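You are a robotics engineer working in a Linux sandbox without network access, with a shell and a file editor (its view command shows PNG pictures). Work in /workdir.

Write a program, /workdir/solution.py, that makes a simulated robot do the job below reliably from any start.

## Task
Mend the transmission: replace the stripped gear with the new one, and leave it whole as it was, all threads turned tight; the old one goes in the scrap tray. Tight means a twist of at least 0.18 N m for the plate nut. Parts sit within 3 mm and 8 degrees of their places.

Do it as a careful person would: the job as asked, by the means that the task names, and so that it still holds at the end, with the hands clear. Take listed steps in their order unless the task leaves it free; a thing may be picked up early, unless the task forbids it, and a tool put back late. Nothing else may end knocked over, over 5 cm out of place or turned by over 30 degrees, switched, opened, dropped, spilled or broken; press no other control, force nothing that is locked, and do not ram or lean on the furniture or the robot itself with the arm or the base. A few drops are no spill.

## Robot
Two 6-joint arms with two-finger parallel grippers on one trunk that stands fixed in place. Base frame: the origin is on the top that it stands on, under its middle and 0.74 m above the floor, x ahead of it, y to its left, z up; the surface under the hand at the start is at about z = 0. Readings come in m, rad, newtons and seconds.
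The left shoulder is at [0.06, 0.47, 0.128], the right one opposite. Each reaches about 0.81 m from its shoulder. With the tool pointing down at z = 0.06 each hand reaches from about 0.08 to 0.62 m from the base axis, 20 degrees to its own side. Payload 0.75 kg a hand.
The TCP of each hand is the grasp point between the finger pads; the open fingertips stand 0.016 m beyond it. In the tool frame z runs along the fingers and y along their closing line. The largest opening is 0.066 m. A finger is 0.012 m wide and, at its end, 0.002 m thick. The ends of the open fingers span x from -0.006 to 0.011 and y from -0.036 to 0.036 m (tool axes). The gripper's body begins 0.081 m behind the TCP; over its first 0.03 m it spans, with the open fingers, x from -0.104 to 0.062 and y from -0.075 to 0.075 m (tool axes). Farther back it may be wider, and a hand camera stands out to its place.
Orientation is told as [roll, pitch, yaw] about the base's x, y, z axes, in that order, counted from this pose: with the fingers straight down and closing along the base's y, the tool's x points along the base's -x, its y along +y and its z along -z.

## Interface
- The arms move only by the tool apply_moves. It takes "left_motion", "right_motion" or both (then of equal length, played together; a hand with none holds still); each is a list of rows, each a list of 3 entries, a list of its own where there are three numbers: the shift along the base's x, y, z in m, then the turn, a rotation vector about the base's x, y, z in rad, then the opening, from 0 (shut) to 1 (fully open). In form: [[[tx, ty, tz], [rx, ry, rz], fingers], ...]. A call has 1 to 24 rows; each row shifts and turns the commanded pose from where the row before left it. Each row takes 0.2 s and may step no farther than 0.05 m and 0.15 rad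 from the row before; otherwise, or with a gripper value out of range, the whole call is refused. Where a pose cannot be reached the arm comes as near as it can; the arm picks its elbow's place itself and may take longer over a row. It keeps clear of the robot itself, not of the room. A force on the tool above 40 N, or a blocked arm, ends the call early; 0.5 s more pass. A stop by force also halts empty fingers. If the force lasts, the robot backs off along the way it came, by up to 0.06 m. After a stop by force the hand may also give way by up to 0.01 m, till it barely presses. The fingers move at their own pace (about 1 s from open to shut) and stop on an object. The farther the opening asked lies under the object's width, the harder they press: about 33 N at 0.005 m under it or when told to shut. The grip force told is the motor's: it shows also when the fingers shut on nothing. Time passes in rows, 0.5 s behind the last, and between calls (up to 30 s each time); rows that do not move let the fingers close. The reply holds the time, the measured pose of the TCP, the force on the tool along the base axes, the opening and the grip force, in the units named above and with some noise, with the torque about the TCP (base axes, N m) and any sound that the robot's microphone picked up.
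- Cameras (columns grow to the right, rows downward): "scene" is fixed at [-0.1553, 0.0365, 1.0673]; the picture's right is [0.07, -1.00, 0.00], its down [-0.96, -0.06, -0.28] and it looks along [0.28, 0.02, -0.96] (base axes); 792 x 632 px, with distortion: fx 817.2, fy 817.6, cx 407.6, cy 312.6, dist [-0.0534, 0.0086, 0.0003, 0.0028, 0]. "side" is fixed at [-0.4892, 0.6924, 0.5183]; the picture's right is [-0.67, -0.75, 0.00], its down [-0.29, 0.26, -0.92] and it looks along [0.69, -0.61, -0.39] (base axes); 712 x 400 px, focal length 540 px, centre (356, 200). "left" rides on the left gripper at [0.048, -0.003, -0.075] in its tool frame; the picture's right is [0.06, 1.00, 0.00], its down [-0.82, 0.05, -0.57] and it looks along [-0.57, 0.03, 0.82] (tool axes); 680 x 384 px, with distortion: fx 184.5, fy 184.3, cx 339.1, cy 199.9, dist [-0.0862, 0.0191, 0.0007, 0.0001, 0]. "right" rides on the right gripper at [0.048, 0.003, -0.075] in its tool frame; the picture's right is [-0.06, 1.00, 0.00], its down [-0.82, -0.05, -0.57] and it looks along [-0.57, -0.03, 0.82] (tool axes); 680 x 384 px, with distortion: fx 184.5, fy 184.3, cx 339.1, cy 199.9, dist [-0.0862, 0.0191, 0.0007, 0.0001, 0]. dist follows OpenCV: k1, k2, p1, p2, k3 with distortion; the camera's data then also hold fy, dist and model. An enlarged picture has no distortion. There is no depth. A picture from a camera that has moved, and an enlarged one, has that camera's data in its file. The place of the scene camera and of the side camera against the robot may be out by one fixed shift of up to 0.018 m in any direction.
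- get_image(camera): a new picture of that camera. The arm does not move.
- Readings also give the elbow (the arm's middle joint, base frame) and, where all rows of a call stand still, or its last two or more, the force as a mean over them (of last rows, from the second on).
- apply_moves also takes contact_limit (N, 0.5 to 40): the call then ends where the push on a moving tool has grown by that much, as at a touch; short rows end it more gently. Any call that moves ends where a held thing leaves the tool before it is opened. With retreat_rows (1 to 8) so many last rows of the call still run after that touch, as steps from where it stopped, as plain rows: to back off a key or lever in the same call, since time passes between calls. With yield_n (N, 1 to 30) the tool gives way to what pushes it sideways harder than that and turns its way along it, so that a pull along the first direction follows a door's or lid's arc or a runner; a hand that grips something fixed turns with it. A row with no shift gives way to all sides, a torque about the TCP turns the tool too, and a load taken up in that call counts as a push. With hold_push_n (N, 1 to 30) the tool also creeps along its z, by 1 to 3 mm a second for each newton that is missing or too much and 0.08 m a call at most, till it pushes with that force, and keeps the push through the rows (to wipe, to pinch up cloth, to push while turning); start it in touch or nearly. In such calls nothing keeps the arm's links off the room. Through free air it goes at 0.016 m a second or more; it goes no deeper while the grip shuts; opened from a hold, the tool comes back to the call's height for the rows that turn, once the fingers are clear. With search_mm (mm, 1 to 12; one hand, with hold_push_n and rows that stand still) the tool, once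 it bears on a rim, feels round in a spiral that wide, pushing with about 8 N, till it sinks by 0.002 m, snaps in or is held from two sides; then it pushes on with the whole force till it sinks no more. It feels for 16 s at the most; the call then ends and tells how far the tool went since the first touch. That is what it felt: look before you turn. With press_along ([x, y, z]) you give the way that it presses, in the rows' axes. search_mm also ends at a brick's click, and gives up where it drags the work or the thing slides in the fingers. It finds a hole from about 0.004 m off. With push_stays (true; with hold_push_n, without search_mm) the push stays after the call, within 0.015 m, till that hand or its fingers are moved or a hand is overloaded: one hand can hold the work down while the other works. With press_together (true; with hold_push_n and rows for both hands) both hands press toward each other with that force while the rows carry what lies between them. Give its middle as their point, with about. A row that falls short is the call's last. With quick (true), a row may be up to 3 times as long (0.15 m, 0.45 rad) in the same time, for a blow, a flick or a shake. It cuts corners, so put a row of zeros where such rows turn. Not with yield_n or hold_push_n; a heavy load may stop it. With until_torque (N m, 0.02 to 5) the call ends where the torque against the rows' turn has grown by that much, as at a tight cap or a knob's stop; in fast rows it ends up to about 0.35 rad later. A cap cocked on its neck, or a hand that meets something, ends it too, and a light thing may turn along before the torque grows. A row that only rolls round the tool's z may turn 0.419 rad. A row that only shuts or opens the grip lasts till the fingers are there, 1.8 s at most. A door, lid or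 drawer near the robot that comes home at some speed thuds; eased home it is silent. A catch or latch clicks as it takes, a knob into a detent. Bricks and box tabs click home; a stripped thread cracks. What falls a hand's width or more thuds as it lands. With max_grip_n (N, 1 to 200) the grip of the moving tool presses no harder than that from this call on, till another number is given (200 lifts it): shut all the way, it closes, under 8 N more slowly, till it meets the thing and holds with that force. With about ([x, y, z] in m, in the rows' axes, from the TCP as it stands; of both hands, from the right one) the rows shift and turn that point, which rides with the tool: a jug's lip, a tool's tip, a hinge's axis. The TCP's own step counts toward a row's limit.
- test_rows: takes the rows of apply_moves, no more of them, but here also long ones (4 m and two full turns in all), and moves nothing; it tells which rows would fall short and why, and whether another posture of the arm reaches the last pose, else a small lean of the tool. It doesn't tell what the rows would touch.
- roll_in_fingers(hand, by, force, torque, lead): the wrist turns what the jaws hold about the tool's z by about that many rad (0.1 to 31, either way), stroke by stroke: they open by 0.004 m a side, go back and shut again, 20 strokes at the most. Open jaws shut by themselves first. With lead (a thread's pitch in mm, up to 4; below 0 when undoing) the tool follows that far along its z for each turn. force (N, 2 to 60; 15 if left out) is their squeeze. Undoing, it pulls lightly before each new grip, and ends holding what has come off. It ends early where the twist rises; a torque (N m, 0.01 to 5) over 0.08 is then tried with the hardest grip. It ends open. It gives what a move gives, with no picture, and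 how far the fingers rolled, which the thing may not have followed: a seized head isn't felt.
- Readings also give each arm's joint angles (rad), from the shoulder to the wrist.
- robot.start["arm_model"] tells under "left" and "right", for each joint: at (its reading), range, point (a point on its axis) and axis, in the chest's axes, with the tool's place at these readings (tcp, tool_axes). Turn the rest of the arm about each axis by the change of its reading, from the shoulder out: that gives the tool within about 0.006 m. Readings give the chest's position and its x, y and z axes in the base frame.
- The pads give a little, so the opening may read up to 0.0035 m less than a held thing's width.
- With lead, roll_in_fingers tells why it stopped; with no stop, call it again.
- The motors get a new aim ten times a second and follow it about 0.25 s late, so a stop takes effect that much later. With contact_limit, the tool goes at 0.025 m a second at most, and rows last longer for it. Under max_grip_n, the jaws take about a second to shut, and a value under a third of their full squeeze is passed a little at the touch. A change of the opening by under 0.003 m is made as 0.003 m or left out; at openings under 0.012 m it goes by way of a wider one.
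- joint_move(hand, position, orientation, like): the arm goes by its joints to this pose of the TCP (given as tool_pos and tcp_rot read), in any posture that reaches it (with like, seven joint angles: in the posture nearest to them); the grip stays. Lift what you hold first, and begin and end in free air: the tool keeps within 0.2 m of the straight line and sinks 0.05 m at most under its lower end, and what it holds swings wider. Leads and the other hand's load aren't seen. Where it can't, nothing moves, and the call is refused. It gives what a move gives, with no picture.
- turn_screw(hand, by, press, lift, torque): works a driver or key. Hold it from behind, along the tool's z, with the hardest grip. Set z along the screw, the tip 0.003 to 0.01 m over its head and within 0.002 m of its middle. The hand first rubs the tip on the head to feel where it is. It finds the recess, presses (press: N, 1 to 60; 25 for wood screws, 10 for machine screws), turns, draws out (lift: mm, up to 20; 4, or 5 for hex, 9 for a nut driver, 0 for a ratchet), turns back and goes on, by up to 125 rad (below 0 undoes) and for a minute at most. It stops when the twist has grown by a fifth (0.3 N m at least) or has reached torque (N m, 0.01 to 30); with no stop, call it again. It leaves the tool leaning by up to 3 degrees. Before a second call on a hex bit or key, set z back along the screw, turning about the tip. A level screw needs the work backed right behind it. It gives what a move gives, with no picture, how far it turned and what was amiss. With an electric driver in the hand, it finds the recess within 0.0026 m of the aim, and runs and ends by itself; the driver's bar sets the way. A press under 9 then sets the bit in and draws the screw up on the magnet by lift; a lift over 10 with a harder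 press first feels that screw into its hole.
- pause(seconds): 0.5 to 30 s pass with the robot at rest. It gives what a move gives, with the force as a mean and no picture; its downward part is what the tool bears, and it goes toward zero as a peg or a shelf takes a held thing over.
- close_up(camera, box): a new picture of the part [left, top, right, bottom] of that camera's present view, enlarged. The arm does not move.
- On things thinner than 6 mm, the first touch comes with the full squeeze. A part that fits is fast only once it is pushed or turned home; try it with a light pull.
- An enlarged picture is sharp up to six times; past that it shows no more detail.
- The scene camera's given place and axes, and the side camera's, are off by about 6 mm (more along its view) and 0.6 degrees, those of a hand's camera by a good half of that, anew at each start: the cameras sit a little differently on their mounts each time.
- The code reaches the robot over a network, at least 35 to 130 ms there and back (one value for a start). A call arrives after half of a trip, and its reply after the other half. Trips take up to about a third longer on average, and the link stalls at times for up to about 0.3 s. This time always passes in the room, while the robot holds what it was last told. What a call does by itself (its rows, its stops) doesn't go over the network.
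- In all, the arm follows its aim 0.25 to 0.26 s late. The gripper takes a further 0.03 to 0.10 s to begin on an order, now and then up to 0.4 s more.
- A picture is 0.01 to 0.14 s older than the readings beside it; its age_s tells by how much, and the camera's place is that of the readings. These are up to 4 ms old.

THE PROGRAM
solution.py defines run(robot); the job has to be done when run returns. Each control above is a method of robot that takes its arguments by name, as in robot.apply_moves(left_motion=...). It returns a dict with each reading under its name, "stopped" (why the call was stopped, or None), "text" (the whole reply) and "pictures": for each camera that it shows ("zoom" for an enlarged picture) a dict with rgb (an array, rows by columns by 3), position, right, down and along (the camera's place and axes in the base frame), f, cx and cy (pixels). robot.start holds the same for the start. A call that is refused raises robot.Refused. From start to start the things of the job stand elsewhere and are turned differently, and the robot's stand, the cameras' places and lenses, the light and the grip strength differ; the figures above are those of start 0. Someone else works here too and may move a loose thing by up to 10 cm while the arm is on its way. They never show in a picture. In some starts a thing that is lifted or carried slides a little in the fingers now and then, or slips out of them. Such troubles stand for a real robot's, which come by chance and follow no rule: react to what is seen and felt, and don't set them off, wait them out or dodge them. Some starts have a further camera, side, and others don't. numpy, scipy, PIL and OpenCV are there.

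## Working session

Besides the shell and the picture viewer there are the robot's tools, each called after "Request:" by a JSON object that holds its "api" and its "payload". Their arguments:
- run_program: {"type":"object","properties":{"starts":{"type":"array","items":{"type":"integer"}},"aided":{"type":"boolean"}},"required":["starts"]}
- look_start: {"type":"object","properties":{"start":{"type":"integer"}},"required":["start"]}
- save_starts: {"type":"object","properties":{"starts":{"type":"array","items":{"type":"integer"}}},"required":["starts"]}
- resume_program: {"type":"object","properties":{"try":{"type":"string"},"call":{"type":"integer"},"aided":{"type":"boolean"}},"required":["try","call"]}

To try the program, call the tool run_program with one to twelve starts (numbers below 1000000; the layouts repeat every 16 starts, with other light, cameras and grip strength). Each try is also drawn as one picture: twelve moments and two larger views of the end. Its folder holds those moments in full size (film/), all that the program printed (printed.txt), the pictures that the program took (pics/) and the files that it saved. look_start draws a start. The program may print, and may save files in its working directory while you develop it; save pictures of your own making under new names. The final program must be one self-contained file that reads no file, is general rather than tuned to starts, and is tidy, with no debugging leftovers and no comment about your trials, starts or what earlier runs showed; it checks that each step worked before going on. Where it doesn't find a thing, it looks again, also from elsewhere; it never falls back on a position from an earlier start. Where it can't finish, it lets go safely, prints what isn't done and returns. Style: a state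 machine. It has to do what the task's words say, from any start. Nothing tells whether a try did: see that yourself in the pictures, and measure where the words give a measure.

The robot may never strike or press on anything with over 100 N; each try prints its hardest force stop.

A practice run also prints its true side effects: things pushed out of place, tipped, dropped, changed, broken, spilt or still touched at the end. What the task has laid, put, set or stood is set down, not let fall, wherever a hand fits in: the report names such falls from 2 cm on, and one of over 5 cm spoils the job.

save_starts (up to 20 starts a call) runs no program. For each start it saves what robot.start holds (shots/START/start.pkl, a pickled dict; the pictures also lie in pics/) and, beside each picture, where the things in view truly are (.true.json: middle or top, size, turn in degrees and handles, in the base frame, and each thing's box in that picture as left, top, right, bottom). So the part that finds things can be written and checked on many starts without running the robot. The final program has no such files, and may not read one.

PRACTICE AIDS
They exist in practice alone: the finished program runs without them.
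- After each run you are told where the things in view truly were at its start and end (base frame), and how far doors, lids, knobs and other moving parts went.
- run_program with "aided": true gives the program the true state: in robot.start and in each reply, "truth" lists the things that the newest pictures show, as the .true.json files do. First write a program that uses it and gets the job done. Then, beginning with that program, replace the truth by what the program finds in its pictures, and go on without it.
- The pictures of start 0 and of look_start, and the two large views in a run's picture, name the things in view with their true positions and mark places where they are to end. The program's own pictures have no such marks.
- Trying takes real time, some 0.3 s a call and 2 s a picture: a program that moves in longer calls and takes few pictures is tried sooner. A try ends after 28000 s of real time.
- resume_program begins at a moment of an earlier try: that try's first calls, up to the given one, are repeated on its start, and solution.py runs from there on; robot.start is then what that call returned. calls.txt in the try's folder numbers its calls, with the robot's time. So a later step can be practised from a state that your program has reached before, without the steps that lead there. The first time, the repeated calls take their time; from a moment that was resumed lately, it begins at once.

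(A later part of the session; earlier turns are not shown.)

```bash
cd /workdir; cat src/a_vision.py src/b_arm.py
```

```text
from dataclasses import dataclass
from itertools import product

import cv2
import numpy as np
from scipy.spatial.transform import Rotation

MM, DEG = 1e-3, np.pi / 180
EX, EY, EZ = np.eye(3)


# --------------------------------------------------------------------------- poses

def frame(p=(0, 0, 0), R=np.eye(3)):
    T = np.eye(4)
    T[:3, :3], T[:3, 3] = R, p
    return T


def rot(w):
    return Rotation.from_rotvec(w).as_matrix()


def rotvec(R):
    return Rotation.from_matrix(R[:3, :3]).as_rotvec()


def upright(p, yaw=0.0):
    return frame(p, rot(yaw * EZ))


def yaw_of(T):
    return np.arctan2(T[1, 0], T[0, 0])


def inv(T):
    return frame(-T[:3, :3].T @ T[:3, 3], T[:3, :3].T)


def apply(T, points):
    return np.asarray(points, float) @ T[:3, :3].T + T[:3, 3]


def nudge(T, x):
    """T turned by x[:3] and shifted by x[3:] in its own axes."""
    return T @ frame(x[3:], rot(x[:3]))


def between(A, B):
    """The nudge that takes A to B."""
    D = inv(A) @ B
    return np.r_[rotvec(D), D[:3, 3]]


def shifted(T, d):
    return frame(T[:3, 3] + d, T[:3, :3])


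def adjoint(T):
    """Maps a small nudge of the frame T into the axes and origin that T is given in."""
    R = T[:3, :3]
    return np.block([[R, np.zeros((3, 3))], [np.cross(T[:3, 3], R.T).T, R]])


def wrap(a, period=2 * np.pi):
    return (a + period / 2) % period - period / 2


def spread(turn, shift):
    """A pose covariance from standard deviations in degrees and millimetres."""
    return np.diag(np.r_[np.ones(3) * turn * DEG, np.ones(3) * shift * MM] ** 2)


# --------------------------------------------------------------------------- pictures

BLUE, RED, GREEN, YELLOW, LIGHT, DARK, ANY = range(7)


def channels(rgb):
    """How blue, red, green, yellow, light and dark each pixel is."""
    r, g, b = np.moveaxis(np.maximum(rgb, 0), -1, 0)
    total = r + g + b + 30
    light = np.log(total) / 3
    return np.stack([1.5 * (b - r) / total, 1.5 * (r - np.maximum(g, b)) / total,
                     3 * (g - np.maximum(r, b)) / total, 2.5 * (np.minimum(r, g) - b) / total,
                     light, -light], -1)


class View:
    """A picture with its camera. Points are given in the camera's axes."""

    def __init__(self, picture):
        self.rgb = picture["rgb"].astype(np.float32)
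        self.size = np.array(self.rgb.shape[1::-1])
        u, _, vt = np.linalg.svd(np.array([picture[k] for k in ("right", "down", "along")]).T)
        self.told = frame(picture["position"], u @ vt)
        self.pose = self.told
        self.f = np.array([picture["f"], picture.get("fy", picture["f"])])
        self.centre = np.array([picture["cx"], picture["cy"]]) - 0.5
        self.dist = picture.get("dist")
        self.covered = np.zeros(self.rgb.shape[:2], np.uint8)

    def project(self, Q):
        xy = Q[..., :2] / np.maximum(Q[..., 2:], 1e-3)
        if self.dist is not None:
            k1, k2, p1, p2, k3 = self.dist
            x, y = xy[..., 0], xy[..., 1]
            r2 = x * x + y * y
            bent = np.minimum(r2, 9.0)
            xy = xy * (1 + bent * (k1 + bent * (k2 + bent * k3)))[..., None] + np.stack(
                [2 * p1 * x * y + p2 * (r2 + 2 * x * x), p1 * (r2 + 2 * y * y) + 2 * p2 * x * y], -1)
        return xy * self.f + self.centre

    def pixel(self, points):
        return self.project(apply(inv(self.pose), points))

    def sample(self, uv, image=None, how=cv2.INTER_CUBIC):
        uv = uv.astype(np.float32)
        return cv2.remap(self.rgb if image is None else image, uv[..., 0], uv[..., 1], how,
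                         borderMode=cv2.BORDER_REPLICATE)

    def shows(self, uv, margin=3):
        inside = ((uv > margin) & (uv < self.size - 1 - margin)).all(-1)
        u, v = np.moveaxis(uv.clip(0, self.size - 1).round().astype(int), -1, 0)
        return inside & (self.covered[v, u] == 0)

    def on_level(self, centre, n, step):
        """The picture laid flat round a point, n pixels to each side, and where it shows anything."""
        s = np.arange(-n, n + 1) * step
        Q = apply(inv(self.pose), centre + np.stack(np.broadcast_arrays(s, s[:, None], 0), -1))
        uv = self.project(Q)
        fine = self.f[0] * step / np.linalg.norm(Q[n, n])
        smooth = cv2.GaussianBlur(self.rgb, (0, 0), max(0.5 * fine, 0.3))
        return self.sample(uv, smooth, cv2.INTER_LINEAR), self.shows(uv) & (Q[..., 2] > 0.02)

    def box_round(self, points, grow=0):
        """The part of the picture that holds these points; None if they lie outside."""
        uv = self.pixel(points)
        low, high = np.maximum(uv.min(0) - grow, 0), np.minimum(uv.max(0) + grow, self.size)
        return [int(x) for x in (*low, *high)] if (high - low).min() > 12 else None

    def cover(self, Q, grow=3):
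        """Marks the hull of these points as hidden."""
        Q = Q[Q[:, 2] > 0.005]
        if len(Q):
            hull = cv2.convexHull(self.project(Q).clip(-2e4, 2e4).astype(np.int32))
            cv2.fillConvexPoly(self.covered, hull, 1)
            cv2.polylines(self.covered, [hull], True, 1, 2 * grow + 1)


# --------------------------------------------------------------------------- edge models
# An edge model has a row for each point on an edge: the point, the edge's direction, a
# direction toward the edge's inner side, and the channel that is higher on that side.

ALIKE = 25  # so many points on the edges tell as much as one independent pixel


def line(a, b, inward, channel, n):
    a, b = np.array(a, float), np.array(b, float)
    t = (np.arange(n)[:, None] + 0.5) / n
    return np.c_[a + t * (b - a), np.tile(np.r_[(b - a) / np.linalg.norm(b - a), inward, channel], (n, 1))]


def circle(centre, r, channel, n=32, side=1, arc=(0, 2 * np.pi)):
    a = arc[0] + (np.arange(n) + 0.5) / n * (arc[1] - arc[0])
    out = np.c_[np.cos(a), np.sin(a), 0 * a]
    return np.c_[centre + r * out, np.cross(EZ, out), -side * out, np.full(n, channel)]


def polygon(corners, channel, n, side=1):
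    """The outline of a level polygon whose corners run anticlockwise."""
    sides = np.roll(corners, -1, 0) - corners
    t = 0.12 + 0.76 * (np.arange(n)[:, None] + 0.5) / n
    points = (corners[:, None] + t * sides[:, None]).reshape(-1, 3)
    along = np.repeat(sides / np.linalg.norm(sides, axis=1, keepdims=True), n, 0)
    return np.c_[points, along, side * np.cross(EZ, along), np.full(len(points), channel)]


def ring(centre, r, n, phase=0.0):
    a = phase + np.arange(n) * 2 * np.pi / n
    return centre + np.c_[r * np.cos(a), r * np.sin(a), 0 * a]


def moved(T, edges):
    R = T[:3, :3].T
    return np.c_[apply(T, edges[:, :3]), edges[:, 3:6] @ R, edges[:, 6:9] @ R, edges[:, 9]]


def unhidden(edges, eye, posts=(), boxes=()):
    """The edges not hidden by upright cylinders (x, y, r, foot, top) or boxes (low, high)."""
    P = edges[:, :3]
    d = eye - P + 1e-9
    hidden = np.zeros(len(P), bool)
    for x, y, r, foot, top in posts:
        t0, t1 = ((foot - P[:, 2]) / d[:, 2]).clip(0.002), (top - P[:, 2]) / d[:, 2]
        q = P[:, :2] - [x, y]
        t = (-(q * d[:, :2]).sum(1) / (d[:, :2] ** 2).sum(1)).clip(t0, np.maximum(t0, t1))
        hidden |= (t1 > t0) & (np.linalg.norm(q + t[:, None] * d[:, :2], axis=1) < r)
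    for low, high in boxes:
        a, b = (low - P) / d, (high - P) / d
        hidden |= np.maximum(np.minimum(a, b).max(1), 0.003) < np.maximum(a, b).min(1)
    return edges[~hidden]


def in_picture(view, pose, edges):
    """Pixels of the edge points, with their directions and outward normals in the picture."""
    Q = moved(pose, edges)
    uv = view.project(Q[:, :3])
    along = view.project(Q[:, :3] + 1e-4 * Q[:, 3:6]) - uv
    along /= np.linalg.norm(along, axis=1, keepdims=True) + 1e-12
    normal = np.c_[-along[:, 1], along[:, 0]]
    inward = view.project(Q[:, :3] + 1e-4 * Q[:, 6:9]) - uv
    return uv, along, -normal * np.sign((normal * inward).sum(1) + 1e-12)[:, None]


def find_edges(view, uv, along, normal, channel, reach):
    """For each point, how far along its normal the picture shows that kind of edge (or NaN)."""
    s = np.arange(-np.ceil(reach) - 2, np.ceil(reach) + 2.01, 0.5)
    across = uv[:, None] + s[None, :, None] * normal[:, None]
    profile = sum(view.sample(across + k * along[:, None]) for k in (-1, 0, 1)) / 3
    slope = np.linalg.norm(profile[:, 2:] - profile[:, :-2], axis=2)[:, 2:-2]
    level = channels(profile)
    step = level[:, :-6] - level[:, 6:]
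    step = np.concatenate([step, np.abs(step).max(-1, keepdims=True)], -1)
    step = np.take_along_axis(step, channel[:, None, None], 2)[..., 0]
    s = s[3:-3]
    peak = np.zeros(slope.shape, bool)
    peak[:, 1:-1] = (slope[:, 1:-1] >= slope[:, :-2]) & (slope[:, 1:-1] > slope[:, 2:])
    score = np.where(peak & (step > 0.02), np.sqrt(step.clip(0, 0.25) * slope), 0)
    score = score * np.exp(-0.5 * (s / reach) ** 2)
    i, k = np.arange(len(uv)), score.argmax(1).clip(1, len(s) - 2)
    a, b, c = slope[i, k - 1], slope[i, k], slope[i, k + 1]
    return np.where(score[i, k] > 0, s[k] + 0.25 * (a - c) / np.minimum(a - 2 * b + c, -1e-6), np.nan)


class Fit:
    """A model's pose in a camera's axes, refined on the picture's edges from a first guess.

    model(eye) gives the edges that show from the point eye. The prior is a pose and its
    covariance. Afterwards share tells what part of the edges was found where it should be.
    """

    def __init__(self, view, model, prior, cov, guess=None, reaches=(6, 4, 3, 2, 2)):
        self.view, self.prior, self.pose = view, prior, prior if guess is None else guess
        self.share, self.count, self.info = 0.0, 0, np.zeros((6, 6))
        self.stiffness = stiffness = np.linalg.inv(cov)
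        for reach in reaches:
            edges = model(inv(self.pose)[:3, 3])
            uv, along, normal = in_picture(view, self.pose, edges)
            seen = view.shows(uv)
            self.edges = edges = edges[seen]
            if len(edges) < 8:
                self.share, self.count = 0.0, 0
                break
            offset = find_edges(view, uv[seen], along[seen], normal[seen], edges[:, 9].astype(int), reach)
            ok = ~np.isnan(offset)
            P, n = edges[ok, :3], normal[seen][ok]
            target = uv[seen][ok] + offset[ok, None] * n
            for _ in range(3):
                Q = apply(self.pose, P)
                miss = ((view.project(Q) - target) * n).sum(1)
                g = np.c_[n * view.f, -(n * view.f * Q[:, :2]).sum(1) / Q[:, 2]] / Q[:, 2:] @ self.pose[:3, :3]
                J = np.c_[np.cross(P, g), g]
                weight = (1 + (miss / (0.35 * reach)) ** 2) ** -2
                self.info = J.T @ (weight[:, None] * J)
                pull = J.T @ (weight * miss) + stiffness @ between(prior, self.pose)
                self.pose = nudge(self.pose, -np.linalg.solve(self.info + stiffness, pull))
            self.good = np.zeros(len(edges), bool)
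            self.good[ok] = np.abs(miss) < 0.35 * reaches[-1]
            self.count = int(self.good.sum())
            self.share = self.count / len(edges)
        off = between(prior, self.pose)
        self.strain = off @ stiffness @ off
        self.merit = self.count - 0.5 * len(self.edges) - self.strain

    def cautious(self):
        """The step from the prior and its covariance, given that the points on one edge err together."""
        cov = np.linalg.inv(self.info / ALIKE + self.stiffness)
        return cov @ (self.info + self.stiffness) @ between(self.prior, self.pose) / ALIKE, cov


def rough_pose(view, model, prior, cov, rng):
    """A pose drawn from a wide prior and narrowed down until the model's contrasts show."""
    maps = channels(cv2.GaussianBlur(view.rgb, (0, 0), 1.0))
    mean, shape = np.zeros(6), cov
    for _ in range(12):
        pose = nudge(prior, mean)
        edges = model(inv(pose)[:3, 3])
        edges = edges[edges[:, 9] != ANY]
        if len(edges) < 8:
            break
        edges = edges[::max(1, len(edges) // 160)]
        normal, channel = in_picture(view, pose, edges)[2], edges[:, 9].astype(int)
        x = rng.multivariate_normal(mean, shape, 400, method="cholesky")
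        points = np.einsum("kij,nj->kni", rot(x[:, :3]), edges[:, :3]) + x[:, None, 3:]
        uv = view.project(apply(prior, points))
        gap = np.clip(0.6 * np.median(((uv - uv.mean(0)) * normal).sum(-1).std(0)), 1.5, 12)
        inner, outer = (maps[p[..., 1], p[..., 0], channel] for p in (
            (uv + k * gap * normal).clip(0, view.size - 1).round().astype(int) for k in (-1, 1)))
        score = ((inner - outer).clip(-0.05, 0.25) * view.shows(uv)).sum(1)
        best = x[np.argsort(-score)[:30]]
        mean, shape = best.mean(0), 0.75 * np.cov(best.T) + 0.25 * shape
    return nudge(prior, mean)


def search_fit(view, model, prior, cov, enough, tries=6, **options):
    """The best of several fits: from the prior itself, then from rough searches round it."""
    rng = np.random.default_rng(0)
    best = Fit(view, model, prior, cov, **options)
    for _ in range(tries):
        if best.share >= enough:
            break
        fit = Fit(view, model, prior, cov, rough_pose(view, model, prior, cov, rng), **options)
        if fit.merit > best.merit:
            best = fit
    return best


def sweep(view, edges, centre, half, step, turns, count):
    """The likeliest poses of a flat edge model within half of a centre on its level, best first."""
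    level = edges[:, 2].mean() * EZ
    pad, n = int(np.hypot(*edges[:, :2].T).max() / step) + 2, int(half / step)
    rgb, shown = view.on_level(centre + level, n + pad, step)
    down, across = np.gradient(channels(cv2.GaussianBlur(rgb, (0, 0), 1.0)), axis=(0, 1))
    slope = (across + 1j * down).astype(np.complex64) * shown[..., None]
    slope /= np.abs(slope) + 0.012
    fields = [*np.moveaxis(slope, -1, 0).copy(), 0.75 * slope[..., LIGHT] ** 2 + 0.25 * slope[..., BLUE] ** 2]
    scores = np.zeros((len(turns), 2 * n + 1, 2 * n + 1), np.float32)
    for score, turn in zip(scores, turns):
        for row in moved(upright([0, 0, 0], turn), edges):
            (u, v), channel = (row[:2] / step).round().astype(int) + pad, int(row[9])
            facing = complex(row[6], -row[7]) ** (2 if channel == ANY else 1)
            score += (fields[channel][v:v + 2 * n + 1, u:u + 2 * n + 1] * facing).real
    best, poses = scores.max(0), []
    for _ in range(count):
        v, u = np.unravel_index(best.argmax(), best.shape)
        poses.append(upright(centre + step * np.array([u - n, v - n, 0]), turns[scores[:, v, u].argmax()]))
        cv2.circle(best, (int(u), int(v)), max(pad // 3, 2), -1e9, -1)
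    return poses


def polish(view, model, pose, half, turn):
    """The pose within half and turn of this one, on its level, at which a model's top face matches best."""
    edges = model(apply(inv(pose), view.pose[:3, 3]))
    if len(edges) < 8:
        return pose
    top = edges[edges[:, 2] > edges[:, 2].max() - 0.002]
    step = min(1.5 * DEG, 0.0008 / np.hypot(*top[:, :2].T).max())
    turns = yaw_of(pose) + step * np.arange(-int(turn / step), int(turn / step) + 1)
    return sweep(view, top, pose[:3, 3], half, 0.0004, turns, 1)[0]


# --------------------------------------------------------------------------- arms

TOOL_DOWN = np.diag([-1.0, 1, -1])
JOINTS = [0, 1, 3, 4, 5, 6]
FULL_OPENING = 0.066
TOUCH, SIDE_TOUCH = 9.0, 19.0                            # more force than friction alone shows
PASSING = np.radians([0.1, 0.15, 0.15, 0.3, 0.3, 0.3])   # joint errors that change with posture and load

# A soft joint needs its aim to lead it: to bear the arm's weight (sag) and to overcome its friction
# (slack). Both have a fixed part and a part that grows with each metre of lever.
SAG = np.radians([[0, 0.5, 0.1, 0, 0, 0], [0, 3.1, 2, 0, 0, 0]])
SLACK = np.radians([[0.14, 0.3, 0.42, 0.14, 0.22, 0.16], [0, 1, 0, 0, 0, 0]])
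STIFFNESS = np.array([480.0, 480, 480, 80, 80, 80])      # N m per rad of lead


class Trouble(Exception):
    """A step did not go as it should."""


def tool(p, yaw):
    return frame(p, rot(yaw * EZ) @ TOOL_DOWN)


def heading(T):
    return yaw_of(T[:3, :3] @ TOOL_DOWN)


class Arm:
    """One arm, steered joint by joint so that its friction can be led.

    Its poses are true ones: the readings corrected by steady and by passing joint offsets and
    by a shift of the base, which a Kalman filter learns from the hand camera's pictures.
    """

    def __init__(self, robot, side):
        self.robot, self.side, self.reply = robot, side, robot.start
        model, chest = robot.start["arm_model"][side], np.array(robot.start["chest position"])
        self.zero, self.limits, self.points, axes = (
            np.array(model[key])[JOINTS] for key in ("at", "range", "point", "axis"))
        self.points = self.points + chest
        self.axes = axes / np.linalg.norm(axes, axis=1, keepdims=True)
        self.home = frame(model["tcp"] + chest, Rotation.from_matrix(np.transpose(model["tool_axes"])).as_matrix())
        self.passing, self.steady, self.base = np.zeros(6), np.zeros(6), np.eye(4)
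        self.cov = np.diag(np.r_[PASSING, np.radians([1.2, 1, 1, 3, 3, 3, 2]), 10 * MM, 10 * MM, 1.5 * MM] ** 2)
        self.drift, self.friction = np.zeros(6), np.ones(6)
        self.opening, self.q = FULL_OPENING, self.zero
        self.take_reply(robot.start)
        self.command, self.adrift = self.reading(), True

    def __getitem__(self, name):
        return self.reply[f"{self.side}_{name}"]

    def reading(self):
        return frame(self["tool_pos"], Rotation.from_euler("xyz", self["tcp_rot"]).as_matrix() @ TOOL_DOWN)

    def take_reply(self, reply):
        self.reply, before = reply, self.q
        q = np.array(self["joint angles"])[JOINTS]
        T, J = self.chain(q)
        J = J[3:]
        self.q = q + J.T @ np.linalg.solve(J @ J.T + 0.09 * np.eye(3), between(T, self.reading())[3:])
        kept = np.exp(-np.linalg.norm(self.q - before) / 0.8 - 0.02)
        self.passing = kept * self.passing
        self.cov[:6] *= kept
        self.cov[:, :6] *= kept
        self.cov[:6, :6] += np.diag((1 - kept ** 2) * PASSING ** 2)

    # ----- kinematics

    def chain(self, q):
        """The tool's pose at these joint angles, and the Jacobian in the tool's axes."""
        G, axes, points = np.eye(4), [], []
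        for axis, point, R in zip(self.axes, self.points, rot(self.axes * (q - self.zero)[:, None])):
            axes.append(G[:3, :3] @ axis)
            points.append(apply(G, point))
            G = G @ frame(point - R @ point, R)
        T = G @ self.home
        return T, np.c_[axes @ T[:3, :3], np.cross(axes, T[:3, 3] - points) @ T[:3, :3]].T

    @property
    def offsets(self):
        return self.steady + self.passing

    def pose_at(self, q):
        return self.base @ self.chain(q + self.offsets)[0]

    @property
    def pose(self):
        return self.pose_at(self.q)

    def solve(self, T, q=None):
        """The joint angles for a true pose, nearest to q or else with the elbow up; None if out of reach."""
        goal, fresh = inv(self.base) @ T, q is None
        if fresh:
            ahead, aim = self.home[:2, 3] - self.points[0, :2], goal[:2, 3] - self.points[0, :2]
            swing = wrap(np.arctan2(*aim[::-1]) - np.arctan2(*ahead[::-1])) * self.axes[0, 2]
            q = np.array([self.zero[0] + swing, 0.3, 1.6, 0, 1.25, 0]) - self.offsets
            q[5] += wrap(heading(goal) - heading(self.chain(q + self.offsets)[0])) * np.sign(self.axes[5, 2])
        for _ in range(25):
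            now, J = self.chain(q + self.offsets)
            miss = between(now, goal)
            if np.abs(miss).max() < 1e-6:
                if fresh:
                    q[5] = wrap(q[5])
                room = np.minimum(q - self.limits[:, 0], self.limits[:, 1] - q)
                return q if room.min() > 0.04 and room[2] > 0.12 else None
            step = np.linalg.solve(J.T @ J + 1e-7 * np.eye(6), J.T @ miss)
            q = q + step * min(1, 0.3 / np.abs(step).max())
        return None

    def reaches(self, T):
        """Whether the arm gets to this pose with its elbow bent and its wrist not wound up."""
        q = self.solve(T)
        return q is not None and q[2] > 40 * DEG and abs(q[5]) < 160 * DEG

    # ----- calibration

    def sensitivity(self):
        """How the tool's true pose changes with the filter's state."""
        T, J = self.chain(self.q + self.offsets)
        return np.c_[J, J, adjoint(inv(T))[:, 2:]]

    def learn(self, H, spread_before, change, spread_after):
        """Takes in a measurement that moved a quantity H @ state and narrowed its spread."""
        gain = self.cov @ H.T @ np.linalg.inv(spread_before)
        x = gain @ change
        self.passing, self.steady = self.passing + x[:6], self.steady + x[6:12]
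        self.base = nudge(self.base, np.r_[0, 0, x[12:]])
        self.cov = self.cov - gain @ (spread_before - spread_after) @ gain.T

    def doubt(self):
        """Opens the filter to new pictures again."""
        self.cov[6:12, 6:12] += np.diag(PASSING ** 2)

    # ----- motion

    def row(self, T):
        """The row that takes the commanded pose to T, in the four decimals that the robot takes."""
        shift, turn = T[:3, 3] - self.command[:3, 3], rotvec(T[:3, :3] @ self.command[:3, :3].T)
        return [shift.round(4).tolist(), turn.round(4).tolist(), float(self.opening / FULL_OPENING)]

    def allowed(self, goal):
        """Whether the robot would go straight to this pose, rather than stop short to keep clear of itself."""
        q = self.solve(goal)
        if q is None:
            return False
        row = self.row(self.chain(self.aims(q))[0])
        return "fall short" not in self.robot.test_rows(**{f"{self.side}_motion": [row]})["text"]

    def play(self, joint_rows, openings=None, **options):
        """Sends these joint aims as rows; tells whether they all ran."""
        rows = []
        for q, self.opening in zip(joint_rows, openings or [self.opening] * len(joint_rows)):
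            rows.append(self.row(self.chain(q)[0]))
            self.command = frame(self.command[:3, 3] + rows[-1][0], rot(rows[-1][1]) @ self.command[:3, :3])
        if any(np.linalg.norm(shift) > 0.049 or np.linalg.norm(turn) > 0.147 for shift, turn, _ in rows):
            options["quick"] = True
        while rows:
            self.take_reply(self.robot.apply_moves(**{f"{self.side}_motion": rows[:24]}, **options))
            rows = rows[24:]
            if self.reply["stopped"] or "out of reach" in self.reply["text"]:
                # The arm holds on where it is, and the lead that bears its weight is only roughly known.
                self.command, self.adrift = self.chain(self.rest)[0], True
                return False
        return True

    def resync(self):
        """Makes sure of the commanded pose after a call that ended early. For free air only."""
        self.drift = np.zeros(6)
        T = self.chain(self.rest)[0]
        angles = Rotation.from_matrix(T[:3, :3] @ TOOL_DOWN).as_euler("xyz")
        self.take_reply(self.robot.joint_move(hand=self.side, position=T[:3, 3].tolist(),
                                              orientation=angles.tolist(), like=list(self["joint angles"])))
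        self.command, self.adrift = T, False

    def path(self, goal, pace, level):
        """Joint angles along the way to a pose, pace metres apart: straight, but rising and falling with level(xy)."""
        end = self.solve(goal)
        if end is None:
            raise Trouble(f"the {self.side} arm cannot reach {goal[:3, 3].round(3)}")
        start, roll = self.pose, np.r_[np.zeros(5), end[5] - self.q[5]]
        x = between(start, self.pose_at(end - roll))
        n = int(max(np.linalg.norm(x[3:]) / pace, np.linalg.norm(x[:3]) / 0.1, abs(roll[5]) / 0.3)) + 1
        q, way = self.q, [self.q]
        for t in np.arange(1, n + 1) / n:
            pose = nudge(start, t * x)
            pose[2, 3] += level(pose[:2, 3]) - (1 - t) * level(start[:2, 3]) - t * level(goal[:2, 3])
            q = self.solve(pose, q)
            if q is None:
                q = self.q + t * (end - roll - self.q)
            way.append(q + t * roll)
        return np.array(way)

    def lever(self, q):
        """How fast each joint lifts the tool."""
        T, J = self.chain(q + self.offsets)
        return J[3:].T @ T[2, :3]

    def aims(self, q, direction=0, push=0.0):
        """The aims that bring joints moving in this direction to q, and press down there with so many newtons."""
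        lever = self.lever(q)
        slack = self.friction * (SLACK[0] + SLACK[1] * np.abs(lever))
        return q + self.drift + SAG[0] + SAG[1] * lever + slack * direction - push * lever / STIFFNESS

    @property
    def rest(self):
        return self.aims(self.q)

    @property
    def pushed(self):
        """The upward force on the tool."""
        return self["contact_force"][2]

    @property
    def touches(self):
        return abs(self.pushed) > TOUCH or np.hypot(*self["contact_force"][:2]) > SIDE_TOUCH

    def move(self, goal, pace=0.035, free=True, push=0.0, level=lambda xy: 0):
        """Goes to a pose. In free air the joints' lead is learnt; push adds a downward force."""
        way = self.path(goal, pace, level)
        J = self.chain(way[-1] + self.offsets)[1]
        lever = np.maximum(np.linalg.norm(J[3:], axis=0), 0.05)
        travel = np.ptp(way, axis=0) * lever
        far = travel.max() > 0.03
        moving = travel > np.array([0.9, 0.9, 0.9, 0, 0, 0.3]) * MM
        if not far:
            # Stiff joints with little to do stay as they are; the wrist makes up for them.
            weighted = J / np.array([DEG, DEG, DEG, 0.3 * MM, 0.3 * MM, MM])[:, None]
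            change = np.where(moving, 0, way[0] - way[-1])
            change[moving] = -np.linalg.lstsq(weighted[:, moving], weighted @ change, rcond=None)[0]
            way = way + np.linspace(0, 1, len(way))[:, None] * change
            moving &= np.abs(way[-1] - way[0]) * lever > 0.15 * MM
        direction = np.sign(np.diff(way, axis=0)) * moving
        if not self.play(list(map(self.aims, way[1:], direction, np.linspace(0, push, len(way))[1:]))):
            raise Trouble(f"the {self.side} arm was stopped: {self.reply['stopped'] or 'out of reach'}")
        if free and not self.touches:
            short = ((way[-1] - self.q) * moving).clip(-0.02, 0.02)
            self.drift = (self.drift + 0.5 * short).clip(-1.5 * DEG, 1.5 * DEG)
            if not far:
                self.friction = (self.friction + 0.15 * short * direction[-1] / SLACK.sum(0)).clip(0.6, 1.6)

    def miss(self, goal):
        """How far the tool is from a pose: sideways, in height and in angle."""
        T = self.pose
        d = T[:3, 3] - goal[:3, 3]
        return np.hypot(*d[:2]), abs(d[2]), np.linalg.norm(between(goal, T)[:3])

    def settle(self, goal, sideways=0.7 * MM, height=1.5 * MM, angle=0.8 * DEG, tries=6):
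        """Corrects the pose until it is this near the goal or the tool touches something."""
        for _ in range(tries):
            if np.all(np.less(self.miss(goal), (sideways, height, angle))) or self.touches:
                break
            self.move(goal)

    def lower_until_touch(self):
        while self.pushed < TOUCH and self.pose[2, 3] > 0.018:
            self.move(shifted(self.pose, -0.006 * EZ), free=False)

    def twist(self, angle, push=0.0, step=0.4, **options):
        """Turns the tool about its own axis, anticlockwise from above; tells whether it got all the way."""
        rest = self.aims(self.q, push=push)
        turns = np.linspace(0, angle, int(abs(angle) / step) + 2)[1:] * np.sign(self.axes[5, 2])
        return self.play([rest + turn * np.eye(6)[5] for turn in turns], **options)

    def lifts(self):
        """Pulls lightly; tells whether the held part comes up."""
        before = self.pose
        self.move(shifted(before, 0.005 * EZ), 0.003, free=False)
        return self.pose[2, 3] - before[2, 3] > 0.003

    def press(self, force):
        """Presses down harder and harder, until something snaps in or the push reads this much."""
        q = self.q
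        for push in range(12, 80, 6):
            if not self.play([self.aims(q, push=push)] * 2) or "snap" in self.reply["text"] or self.pushed > force:
                break
        self.play([self.aims(q)] * 3)

    def torque_up(self, torque):
        """Turns clockwise in small steps until the twist reads this much; tells whether it about did."""
        peak = 0.0
        for step in range(20):
            self.twist(-0.085, step=0.045)
            peak = max(peak, self["moment"][2])
            if peak > torque or (step > 5 and peak < 0.3 * torque):
                break
        return peak > 0.8 * torque

    def jiggle(self, push=12.0):
        """Presses down while the wrist circles and rocks, so that a part finds its way past a chamfer."""
        rest = self.aims(self.q, push=push)
        self.play([rest + min(t / 3, 1) * DEG * np.array([0, 0, 0, 1.2 * np.cos(t), 1.2 * np.sin(t), 3 * np.sin(2 * t)])
                   for t in np.arange(1, 15) * 0.9] + [rest])

    def set_fingers(self, opening):
        """Lets the joints rest, then opens or shuts the fingers."""
        self.play([self.rest] * 4, [self.opening] * 2 + [np.clip(opening, 0, FULL_OPENING)] * 2)
```

```bash
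cd /workdir; cat src/c_models.py src/d_hand.py src/e_bench.py
```

```text
# --------------------------------------------------------------------------- the transmission
# Its frame has the origin on the table under its middle and y along its length. A part's frame
# has the origin in the middle of its foot and x toward a corner of its bore.

MID_SHAFT, OUT_SHAFT, MOTOR, STUD = 0.0137, -0.0244, 0.048, 0.0859
MID_TOP, OUT_HEX, OUT_TOP, STUD_TOP, PLATE_TOP = 0.1198, 0.1355, 0.1455, 0.1279, 0.1165
MODULE = 0.00127


def cog(z, teeth, tip, root, channel, phase=0.0, widths=(0.00066, 0.00138), side=1):
    tooth = np.array([[root, -widths[1], z], [tip, -widths[0], z], [tip, widths[0], z], [root, widths[1], z]])
    turns = rot((phase + np.arange(teeth)[:, None] * 2 * np.pi / teeth) * EZ)
    return polygon(np.einsum("kij,nj->kni", turns, tooth).reshape(-1, 3), channel, 1, side)


def spur(z, teeth, channel, phase=0.0):
    tip = MODULE * (teeth + 2) / 2
    return cog(z, teeth, tip, tip - 0.00275, channel, phase)


def bore(z, channel):
    return polygon(ring(z * EZ, 0.00756, 6), channel, 5)


def holes(z, pitch, channel):
    return np.vstack([circle(c, 0.004, channel, 10) for c in ring(z * EZ, pitch, 6, 30 * DEG)])


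def oblong(x0, x1, y0, y1, z):
    return np.array([[x0, y0, z], [x1, y0, z], [x1, y1, z], [x0, y1, z]])


def drum(r, foot, top, channel):
    """A cylinder: its outline, and the near half of the rim of its top."""
    def edges(eye):
        toward, half = np.arctan2(eye[1], eye[0]), np.arccos(min(1, r / np.hypot(*eye[:2])))
        return np.vstack([circle(top * EZ, r, channel, 28, arc=(toward + half, toward + 2 * np.pi - half)),
                          circle(foot * EZ, r, channel, 24, arc=(toward - 0.9 * half, toward + 0.9 * half)),
                          circle(top * EZ, r, LIGHT, 16, arc=(toward - 0.8 * half, toward + 0.8 * half))])
    return edges


def fixed(*edges):
    edges = np.vstack(edges)
    return lambda eye: edges


KNOB, KNOB_FOOT = (cog(z, 12, 0.013, 0.0114, channel, 0, (0.00094, 0.0023))
                   for z, channel in ((0.0201, ANY), (0.0063, DARK)))
NUT_HOLE = circle(0.0201 * EZ, 0.00326, DARK, 20)
BEARINGS = np.vstack([circle([0, y, 0.0095], r, channel, 28, side) for y in (MID_SHAFT, OUT_SHAFT)
                      for r, channel, side in ((0.0141, BLUE, -1), (0.0119, RED, 1))])
PLATE = np.vstack([BEARINGS] + [edges for s in (-1, 1) for edges in (
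    line([s * 0.0218, -0.098, 0.009], [s * 0.0218, 0.098, 0.009], -s * EX, ANY, 50),
    line([-0.02, s * 0.0999, 0.009], [0.02, s * 0.0999, 0.009], -s * EY, ANY, 20),
    circle([0, s * STUD, 0.009], 0.0033, BLUE, 16, -1))])


def nut_edges(eye):
    near = KNOB_FOOT[:, :2] @ eye[:2] > 0.009 * np.hypot(*eye[:2])
    return np.vstack([KNOB, NUT_HOLE, KNOB_FOOT[near]])


def pulley_edges(eye):
    return np.vstack([drum(0.0213, 0.0002, 0.0181, RED)(eye), bore(0.0181, DARK)])


def spacer_edges(eye):
    return np.vstack([drum(0.0105, 0.0005, 0.0099, YELLOW)(eye), circle(0.0104 * EZ, 0.00815, ANY, 24)])


@dataclass(eq=False)
class Thing:
    name: str
    edges: callable       # its edge model as seen from a point
    face: np.ndarray      # a flat edge model to search for it
    radius: float         # its outline is a rectangle of these half sides, grown by this radius
    height: float
    period: float         # the least turn after which it looks the same; 0 if it is round
    half: tuple = (0, 0)
    doubt: float = 0.4    # mm by which its model may be out in height
    pose: np.ndarray = None

    def hull(self, grow=0.0):
        """Points round the thing."""
        rim = ring(0 * EZ, self.radius + grow, 16, 0.1)
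        rim[:, :2] += np.sign(rim[:, :2]) * self.half
        if any(self.half):
            rim = np.vstack([rim * [1, k, 1] for k in (1, 0.75, 0.5, 0.25)])
        return np.vstack([rim - grow * EZ, rim + (self.height + grow) * EZ])

    def prism(self, pose):
        return [*pose[:2, 3], yaw_of(pose), *self.half, self.radius, pose[2, 3] + self.height]

    def turns(self, yaw):
        """All the turns at which to look for it, as near to this one as may be."""
        return yaw + np.arange(-self.period / 2, self.period / 2 + 1e-6, 6 * DEG)


@dataclass(eq=False)
class Part(Thing):
    width: float = 0.0    # what the fingers read on it
    tips: float = 0.002   # how high over its foot the fingertips take it
    y: float = 0.0        # where its foot sits in the transmission
    foot: float = 0.0
    clear: float = 0.0    # the top of what it slides over
    entry: float = 0.0    # where the fit gets close
    keyed: bool = False   # it goes on only at certain turns
    side: str = ""        # the arm that handles it, and that hand's heading at the transmission
    heading: float = 0.0
    swing: tuple = ()     # for a nut, the headings between which the hand can turn it
    place: str = "rig"    # rig, hand, table, tray or lost
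    home: bool = True     # on the rig, it is seated and fastened
    jammed: bool = False  # on the rig, it has to come off again
    spot: tuple = None    # its pose and the hand's heading where it is put aside
    shunned: tuple = ()   # headings at which the hand failed to take it where it lies


def gear(name, teeth, pitch, colour, **more):
    radius = MODULE * (teeth + 2) / 2
    edges = fixed(spur(0.0127, teeth, ANY), holes(0.0127, pitch, ANY), bore(0.0127, ANY))
    face = np.vstack([holes(0.0127, pitch, DARK), bore(0.0127, DARK), circle(0.0127 * EZ, radius - MODULE, colour)])
    return Part(name, edges, face, radius, 0.0127, 60 * DEG, keyed=True, **more)


def nut(y, swing, side, heading):
    return Part(f"{side} nut", nut_edges, np.vstack([KNOB, NUT_HOLE, NUT_HOLE]), 0.013, 0.0201, 30 * DEG,
                width=0.0233, tips=0.008, y=y, foot=PLATE_TOP, clear=STUD_TOP, entry=STUD_TOP,
                side=side, heading=heading, swing=tuple(np.radians(swing)))


def make_parts():
    left, right = dict(side="left", heading=-90 * DEG), dict(side="right", heading=90 * DEG)
    middle, out = dict(y=MID_SHAFT, clear=MID_TOP, entry=MID_TOP), dict(y=OUT_SHAFT, clear=OUT_TOP, entry=OUT_HEX)
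    return {part.name: part for part in (
        nut(STUD, (-200, 60), **left), nut(-STUD, (-75, 135), **right),
        Part("keeper", drum(0.011, 0.0005, 0.0142, GREEN), circle(0.015 * EZ, 0.011, GREEN),
             0.011, 0.0152, 0, width=0.0211, tips=0.003, foot=0.1358, **dict(out, entry=OUT_TOP), **right),
        Part("pulley", pulley_edges, np.vstack([circle(0.0181 * EZ, 0.0212, RED), bore(0.0181, DARK)]),
             0.0213, 0.0181, 60 * DEG, width=0.0406, foot=0.117, keyed=True, **out, **right),
        Part("plate", fixed(PLATE), BEARINGS, 0.002, 0.009, 180 * DEG, (0.02, 0.098),
             width=0.0435, foot=0.1075, keyed=True, **dict(out, y=0), **right),
        Part("spacer", spacer_edges, np.vstack([circle(0.01 * EZ, 0.0105, YELLOW), circle(0.01 * EZ, 0.008, DARK)]),
             0.0105, 0.0102, 0, width=0.0198, foot=0.0965, **out, **right),
        gear("output gear", 36, 0.0142, ANY, width=0.0435, foot=0.0838, **out, **right),
        Part("pinion", fixed(spur(0.0235, 24, LIGHT, 7.5 * DEG), bore(0.0235, ANY)),
             np.vstack([circle(0.0235 * EZ, 0.0152, YELLOW), bore(0.0235, DARK)]),
             0.0165, 0.0235, 60 * DEG, width=0.0285, tips=0.009, foot=0.0828, keyed=True, **middle, **left),
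        gear("old gear", 42, 0.0165, RED, width=0.0518, foot=0.0701, **middle, side="right", heading=-60 * DEG),
        gear("new gear", 42, 0.0165, LIGHT, width=0.0518, foot=0.0701, **middle, **left,
             place="lost", home=False))}


def make_tray():
    rim = polygon(oblong(-0.0557, 0.0557, -0.0657, 0.0657, 0.025), RED, 22)
    foot = polygon(oblong(-0.0497, 0.0497, -0.0597, 0.0597, 0.001), RED, 22)

    def outline(eye):
        wall_shows = (np.cross(rim[:, 3:6], rim[:, :3] - foot[:, :3]) * (eye - rim[:, :3])).sum(1) > 0
        return np.where(wall_shows[:, None], foot, rim)
    return Thing("scrap tray", outline, rim, 0.005, 0.025, 180 * DEG, (0.05, 0.06), doubt=4)


FRAME = np.vstack(
    [polygon(oblong(-0.034, -0.0259, -0.0601, 0, 0.0665), BLUE, 10, -1),
     polygon(ring([0, MID_SHAFT, MID_TOP], 0.0054, 6, 90 * DEG), ANY, 4),
     circle([0, OUT_SHAFT, OUT_TOP], 0.003, ANY, 16), circle([0, MOTOR, 0.0825], 0.0026, LIGHT, 12)]
    + [circle([0, y, 0.0675], 0.01527, BLUE, 28, -1) for y in (MID_SHAFT, OUT_SHAFT)]
    + [edges for s in (-1, 1) for edges in (
        circle([0, s * STUD, STUD_TOP], 0.00202, ANY, 16),
        polygon(ring([0, s * STUD, 0.1068], 0.00706, 6), BLUE, 3, -1),
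        line([s * 0.0369, -0.098, 0.0638], [s * 0.0369, 0.098, 0.0638], -s * EX, BLUE, 50),
        line([-0.033, s * 0.1048, 0.0638], [0.033, s * 0.1048, 0.0638], -s * EY, BLUE, 20))])
POSTS = [(0, MID_SHAFT, 0.0073, 0.067, 0.117), (0, OUT_SHAFT, 0.0073, 0.067, 0.133),
         (0, OUT_SHAFT, 0.004, 0.13, 0.1435), (0, OUT_SHAFT, 0.01, 0.067, 0.0838), (0, MOTOR, 0.009, 0.07, 0.082)]
POSTS += [(0, s * STUD, *size) for s in (-1, 1) for size in ((0.007, 0.066, 0.1065), (0.003, 0.1, 0.1265))]


def unhidden_on_rig(edges, eye, parts):
    """The edges, in the transmission's frame, that neither its own posts nor these parts on it hide."""
    posts = [(0, p.y, p.radius + 0.0005, p.foot, p.foot + p.height) for p in parts if p.name != "plate"]
    boxes = [(np.array([-0.0225, -0.1005, p.foot]), np.array([0.0225, 0.1005, PLATE_TOP]))
             for p in parts if p.name == "plate"]
    return unhidden(edges, eye, POSTS + posts, boxes)


def rig_model(parts):
    """The edge model of the transmission with these parts on it."""
    def edges(eye):
        shown = [unhidden_on_rig(FRAME, eye, parts)]
        for part in parts:
            if part.name in ("plate", "keeper"):
                seat = upright([0, part.y, part.foot])
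                others = [other for other in parts if other is not part]
                shown.append(unhidden_on_rig(moved(seat, part.edges(eye - seat[:3, 3])), eye, others))
        return np.vstack(shown)
    return edges


def make_rig(parts):
    """The whole transmission, which is found by the blue plate with its red bearing."""
    face = np.vstack([polygon(oblong(-0.022, 0.022, -0.1, 0.1, PLATE_TOP), BLUE, 14),
                      moved(upright([0, 0, 0.1075]), BEARINGS[:len(BEARINGS) // 2])])
    return Thing("transmission", rig_model(parts), face, 0.002, 0.067, 360 * DEG, (0.035, 0.103))


# --------------------------------------------------------------------------- hands

TIP = 0.016                        # the fingertips stand this far beyond the grasp point
FINGER_CORNER = np.array([0.0084, 0, TIP])
FINGER_BACK, FINGER_FRONT = np.array([0.192, 0.466, -1]), np.array([-0.354, 0.099, -1])


def finger_corners(opening, sign):
    near = FINGER_CORNER + sign * opening / 2 * EY
    return near, near - 0.01 * EX, near + sign * 0.0017 * EY, np.array([1, sign, 1])


def finger_edges(opening):
    edges = []
    for sign in (-1, 1):
        near, far, outer, mirror = finger_corners(opening - 0.0002, sign)
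        back, front = FINGER_BACK * mirror, FINGER_FRONT * mirror
        edges += [line(near - 0.001 * EX, far + 0.001 * EX, sign * EY, DARK, 16),
                  line(outer + 0.001 * back, outer + 0.018 * back, -EX, DARK, 20),
                  line(far + 0.001 * front, far + 0.018 * front, sign * EY, DARK, 20)]
    return np.vstack(edges)


def finger_hull(opening, sign):
    near, far, outer, mirror = finger_corners(opening, sign)
    return np.array([near, far, outer, outer + 0.08 * FINGER_BACK * mirror,
                     far + 0.08 * FINGER_FRONT * [1, 0, 1], far + 0.08 * np.array([-0.354, 0.466 * sign, -1])])


def finger_points(opening):
    return np.vstack([hull[[0, 1, 2, 2]] + t * (hull[[4, 4, 3, 5]] - hull[[1, 1, 2, 2]])
                      for hull in (finger_hull(opening, -1), finger_hull(opening, 1)) for t in np.linspace(0, 1, 9)])


def gripper_points(opening):
    """Points on the fingers, the camera and the underside of the gripper's body."""
    body = [[x, y, -0.079] for x in np.linspace(-0.104, 0.062, 13) for y in np.linspace(-0.075, 0.075, 11)]
    return np.vstack([finger_points(opening), body, oblong(0.035, 0.065, -0.02, 0.02, -0.06)])


class Hand(Arm):
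    """An arm with its gripper, its camera and the part that it holds."""

    def __init__(self, robot, side):
        super().__init__(robot, side)
        self.lens = View(robot.start["pictures"][side])
        self.mount = inv(self.reading()) @ self.lens.told
        self.part = self.grasp = self.blind = None
        self.calibrated = False
        self.outward = 1 if side == "left" else -1
        self.facing = -self.outward * 90 * DEG

    @property
    def camera(self):
        return self.pose @ self.mount

    @property
    def load(self):
        """The pose of the held part."""
        return self.pose @ self.grasp

    def aim(self, pose, facing, keyed=False):
        """The tool's pose that has the held part at this pose, turned so that the hand faces about this way."""
        yaw = yaw_of(self.load) + facing - heading(self.pose)
        if keyed:
            yaw += wrap(yaw_of(pose) - yaw, self.part.period)
        return upright(pose[:3, 3], yaw) @ inv(self.grasp)

    @property
    def holds(self):
        return self["width"] > 0.003 and self["finger_force"] > 3

    def grips(self, part):
        return self.holds and abs(self["width"] - part.width) < 0.0035

    @property
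    def sits_well(self):
        """Whether the held part is square to the fingers and deep enough between them."""
        return -self.grasp[2, 2] > np.cos(7 * DEG) and self.grasp[2, 3] < TIP + self.part.height - 0.003

    def picture(self, points, grow=10):
        """An enlarged picture of these points, in which the fingers count as hidden."""
        self.lens.pose = self.camera
        box = self.lens.box_round(points, grow)
        if box is None or box[1] > 0.6 * self.lens.size[1]:
            raise Trouble(f"the {self.side} camera does not face what it should look at")
        box[3] = min(box[3], int(0.66 * self.lens.size[1]))
        view = View(self.robot.close_up(camera=self.side, box=box)["pictures"]["zoom"])
        view.pose = self.camera
        for sign in (-1, 1):
            view.cover(apply(inv(self.mount), finger_hull(self["width"], sign)), 5)
        return view

    def mask_load(self, view):
        if self.part:
            view.cover(apply(inv(self.mount) @ self.grasp, self.part.hull(0.0015)))
        return view

    def bench_picture(self, points):
        """A picture of the bench top, in which the load and the transmission count as hidden too."""
        view = self.mask_load(self.picture(points))
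        view.cover(apply(inv(self.camera), self.blind))
        return view

    def calibrate_camera(self):
        """Finds the camera's place on the gripper from the outline of the fingers."""
        edges = finger_edges(self["width"])
        view = self.picture(apply(self.pose, edges[:, :3]), 14)
        view.covered[:] = 0
        lever = adjoint(self.mount)
        fit = search_fit(view, fixed(edges), inv(self.mount), lever @ spread(0.25, 3.5) @ lever.T, 0.8)
        if fit.share > 0.6:
            self.mount = inv(fit.pose)
        return fit.share > 0.6

    def expect(self, pose, doubt=0.0):
        """A thing's pose in the camera, its covariance, and how it depends on the arm's filter."""
        H = -adjoint(inv(pose) @ self.pose) @ self.sensitivity()
        lever = adjoint(inv(pose) @ self.camera)
        return inv(self.camera) @ pose, H @ self.cov @ H.T + lever @ spread(0.08, 0.15) @ lever.T + doubt, H

    def sight_fixed(self, view, model, pose, doubt=0.0, tries=8, **options):
        """Corrects the arm's pose by a model that stands at this pose; gives the model's pose, or None."""
        prior, cov, H = self.expect(pose, doubt)
        fit = search_fit(view, model, prior, cov, 0.72, tries, **options)
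        if fit.share < 0.55 or fit.count < 30:
            return None
        step, narrowed = fit.cautious()
        self.learn(H, cov, step, narrowed)
        view.pose = self.camera
        return self.camera @ nudge(prior, step)

    def sight_lying(self, thing, pose, half):
        """The pose of a thing that stands upright within half of this pose, or None."""
        reach = thing.hull(half).clip([-1, -1, 0], [1, 1, thing.height])
        view = self.bench_picture(apply(pose, reach))
        for guess in sweep(view, thing.face, pose[:3, 3], half, 0.0007, thing.turns(yaw_of(pose)), 3):
            guess = polish(view, thing.edges, guess, 0.003, 8 * DEG * bool(thing.period))
            found = self.sight_fixed(view, thing.edges, guess, spread([0.3, 0.3, 3], [2, 2, thing.doubt]), 0)
            if found is not None:
                return upright([*found[:2, 3], pose[2, 3]], yaw_of(found))
        return None

    def sight_held(self, view=None):
        """Measures how the held part sits in the fingers; it may have slid."""
        part, load = self.part, self.load
        view = view or self.picture(apply(load, part.hull(0.008)))
        prior = inv(self.mount) @ self.grasp
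        axes = adjoint(frame(R=self.grasp[:3, :3].T))
        fits = []
        for drop, doubt in ((0, 1), (0.003, 3), (0.006, 3), (-0.003, 3), (0.009, 3)):
            cov = axes @ spread([0.7, 0.7 * doubt, 10], [1.2 * doubt, 0.5, 1.2 * doubt]) @ axes.T
            turn = min(part.period / 2, 30 * DEG if part.radius > 0.01 else 4 * DEG)
            guess = polish(view, part.edges, shifted(load, -drop * EZ), 0.005, turn)
            fits += [Fit(view, part.edges, prior, cov, inv(self.camera) @ guess)]
            if doubt > 1:
                fits += [Fit(view, part.edges, prior, cov, inv(self.camera) @ guess, reaches=(12, 9, 6, 4, 3, 2, 2))]
            fit = max(fits, key=lambda fit: fit.merit)
            if fit.share > 0.8:
                break
        if fit.share > 0.55 and fit.count > 20:
            self.grasp = self.mount @ fit.pose
            return True
        return False


# --------------------------------------------------------------------------- the bench
# Obstacles are upright prisms: x, y, yaw, the two half sides of a rectangle, a radius round it, top.

CELL, CELLS = 0.005, 90
TRUNK = [0, 0, 0, 0, 0, 0.055, 1]
TRAY_FLOOR = 0.004
ANY_WAY = np.arange(-120, 121, 10) * DEG


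def gaps(points, prisms):
    """The least distance from each set of points to these prisms."""
    x, y, yaw, a, b, radius, top = np.transpose(prisms)
    d = (points[..., :1] - x + 1j * (points[..., 1:2] - y)) * np.exp(-1j * yaw)
    u, v = np.abs(d.real) - a, np.abs(d.imag) - b
    side = np.hypot(u.clip(0), v.clip(0)) + np.maximum(u, v).clip(None, 0) - radius
    return np.maximum(side, points[..., 2:] - top).min((-1, -2))


def grip_pose(part, pose, facing, above=0.0, lean=0.0):
    """The tool's pose at a part; a lean takes the gripper's body back from the side that its camera is on."""
    return tool(pose[:3, 3] + (part.tips + TIP + above) * EZ, facing) @ frame(R=rot(lean * EY))


def wide_enough(part):
    return min(part.width + 0.016, FULL_OPENING)


class Bench:
    """What is known of the workplace, and where there is room in it."""

    def __init__(self, hands):
        self.parts, self.tray = make_parts(), make_tray()
        self.rig = make_rig(self.fitted)
        self.bare = np.zeros((2 * CELLS + 1,) * 2, bool)
        self.blocked = [TRUNK] + [[*hand.points[0, :2], 0, 0, 0, radius, top]
                                  for hand in hands for radius, top in ((0.11, 0.04), (0.075, 1))]

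    @property
    def fitted(self):
        return [part for part in self.parts.values() if part.place == "rig"]

    def seat(self, part, foot=None):
        """The part's pose in the transmission, or at this height over its seat."""
        return self.rig.pose @ upright([0, part.y, foot or part.foot], 0 if part.name == "plate" else 90 * DEG)

    def heading(self, part):
        return yaw_of(self.rig.pose) + part.heading

    def note_bare(self, view):
        """Marks where this picture shows nothing but the bench top."""
        rgb, shown = view.on_level(np.zeros(3), CELLS, CELL)
        if shown.any():
            odd = channels(rgb)[..., :DARK] - np.median(channels(rgb[shown])[:, :DARK], 0)
            self.bare |= shown & (np.abs(odd).max(-1) < 0.18)

    def obstacles(self, part):
        """All that is in the way of a hand that takes or lays this part."""
        rig, tray = self.rig.pose, self.tray.pose
        prisms = self.blocked + [self.rig.prism(rig), [*rig[:2, 3], yaw_of(rig), 0.03, 0.128, 0, 0.01]]
        prisms += [[*apply(rig, [x, y, 0])[:2], 0, 0, 0, radius + 0.003, top] for x, y, radius, _, top in POSTS]
        prisms += [other.prism(self.seat(other)) for other in self.fitted]
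        prisms += [other.prism(other.pose) for other in self.parts.values()
                   if other.place == "table" and other is not part]
        if part.name != "old gear":
            return prisms + [self.tray.prism(tray)]
        a, b = np.add(self.tray.half, 0.002)
        return prisms + [[*apply(tray, [x, y, 0])[:2], yaw_of(tray), a - abs(x), b - abs(y), 0.003, self.tray.height]
                         for x, y in ((a, 0), (-a, 0), (0, b), (0, -b))]

    def risk(self, points, prisms):
        """Grows as these points come near obstacles, leave the bare top or go beyond the transmission."""
        u, v = np.moveaxis((points[..., :2] / CELL).round().astype(int).clip(-CELLS, CELLS) + CELLS, -1, 0)
        beyond = (points[..., 0].max(-1) - self.rig.pose[0, 3] - 0.08).clip(0)
        return (60 * (0.025 - gaps(points, prisms)).clip(0)) ** 2 + 0.3 * (~self.bare[v, u]).mean(-1) + 4 * beyond

    def roomiest(self, hand, part, places, turns, prisms, cost=0.0):
        """Of these places and turns of the hand, the pose and heading with most room for the open gripper."""
        choices = []
        for turn in turns:
            shape = apply(grip_pose(part, np.eye(4), hand.facing + turn), gripper_points(wide_enough(part)))
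            risks = cost + self.risk(places[:, None] + shape, prisms) + 0.2 * abs(turn)
            choices += [(risk, hand.facing + turn, *place) for risk, place in zip(risks, places)]
        for _, facing, *place in sorted(choices)[:300]:
            if hand.reaches(grip_pose(part, upright(place), facing)):
                return upright(place), facing
        raise Trouble(f"the {hand.side} arm reaches no place for the {part.name}")

    def grip_heading(self, hand, part):
        """The heading at which the hand has most room to take a lying part."""
        if part.name == "plate":
            return yaw_of(part.pose) + part.heading
        turns = [turn for turn in ANY_WAY if all(abs(wrap(hand.facing + turn - h)) > 25 * DEG for h in part.shunned)]
        return self.roomiest(hand, part, part.pose[None, :3, 3], turns or ANY_WAY, self.obstacles(part))[1]

    def spot_in_tray(self, hand, part):
        places = apply(self.tray.pose, [[x, y, TRAY_FLOOR] for x in (-0.008, 0, 0.008) for y in (-0.008, 0, 0.008)])
        prisms = self.obstacles(part)
        return self.roomiest(hand, part, places, ANY_WAY, prisms, self.risk(places[:, None] + part.hull(), prisms))

    def spot_on_table(self, hand, part):
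        """A place on this hand's side where the part can be laid and taken up again."""
        waiting = [other for other in self.parts.values() if other.spot and other is not part]
        prisms = self.obstacles(part) + [other.prism(other.spot[0]) for other in waiting]
        x, y = np.meshgrid(np.arange(max(part.radius, 0.02) - 0.045, 0.2, 0.01), np.arange(0.12, 0.36, 0.01))
        places = np.c_[x.ravel(), hand.outward * y.ravel(), 0 * x.ravel()]
        cost = self.risk(places[:, None] + part.hull(), prisms)
        cost += np.linalg.norm(places - [0.06, hand.outward * 0.22, 0], axis=1)
        cost += (60 * (0.195 - np.hypot(*(places - hand.points[0])[:, :2].T)).clip(0)) ** 2
        for other in waiting:
            fingers = apply(grip_pose(other, *other.spot), finger_points(wide_enough(other)))
            cost += (60 * (0.02 - gaps(fingers - places[:, None], [part.prism(np.eye(4))])).clip(0)) ** 2
        turns = [0] if part.name == "plate" else np.radians([0, 45, -45, -hand.outward * 90])
        return self.roomiest(hand, part, places, turns, prisms, cost)
```

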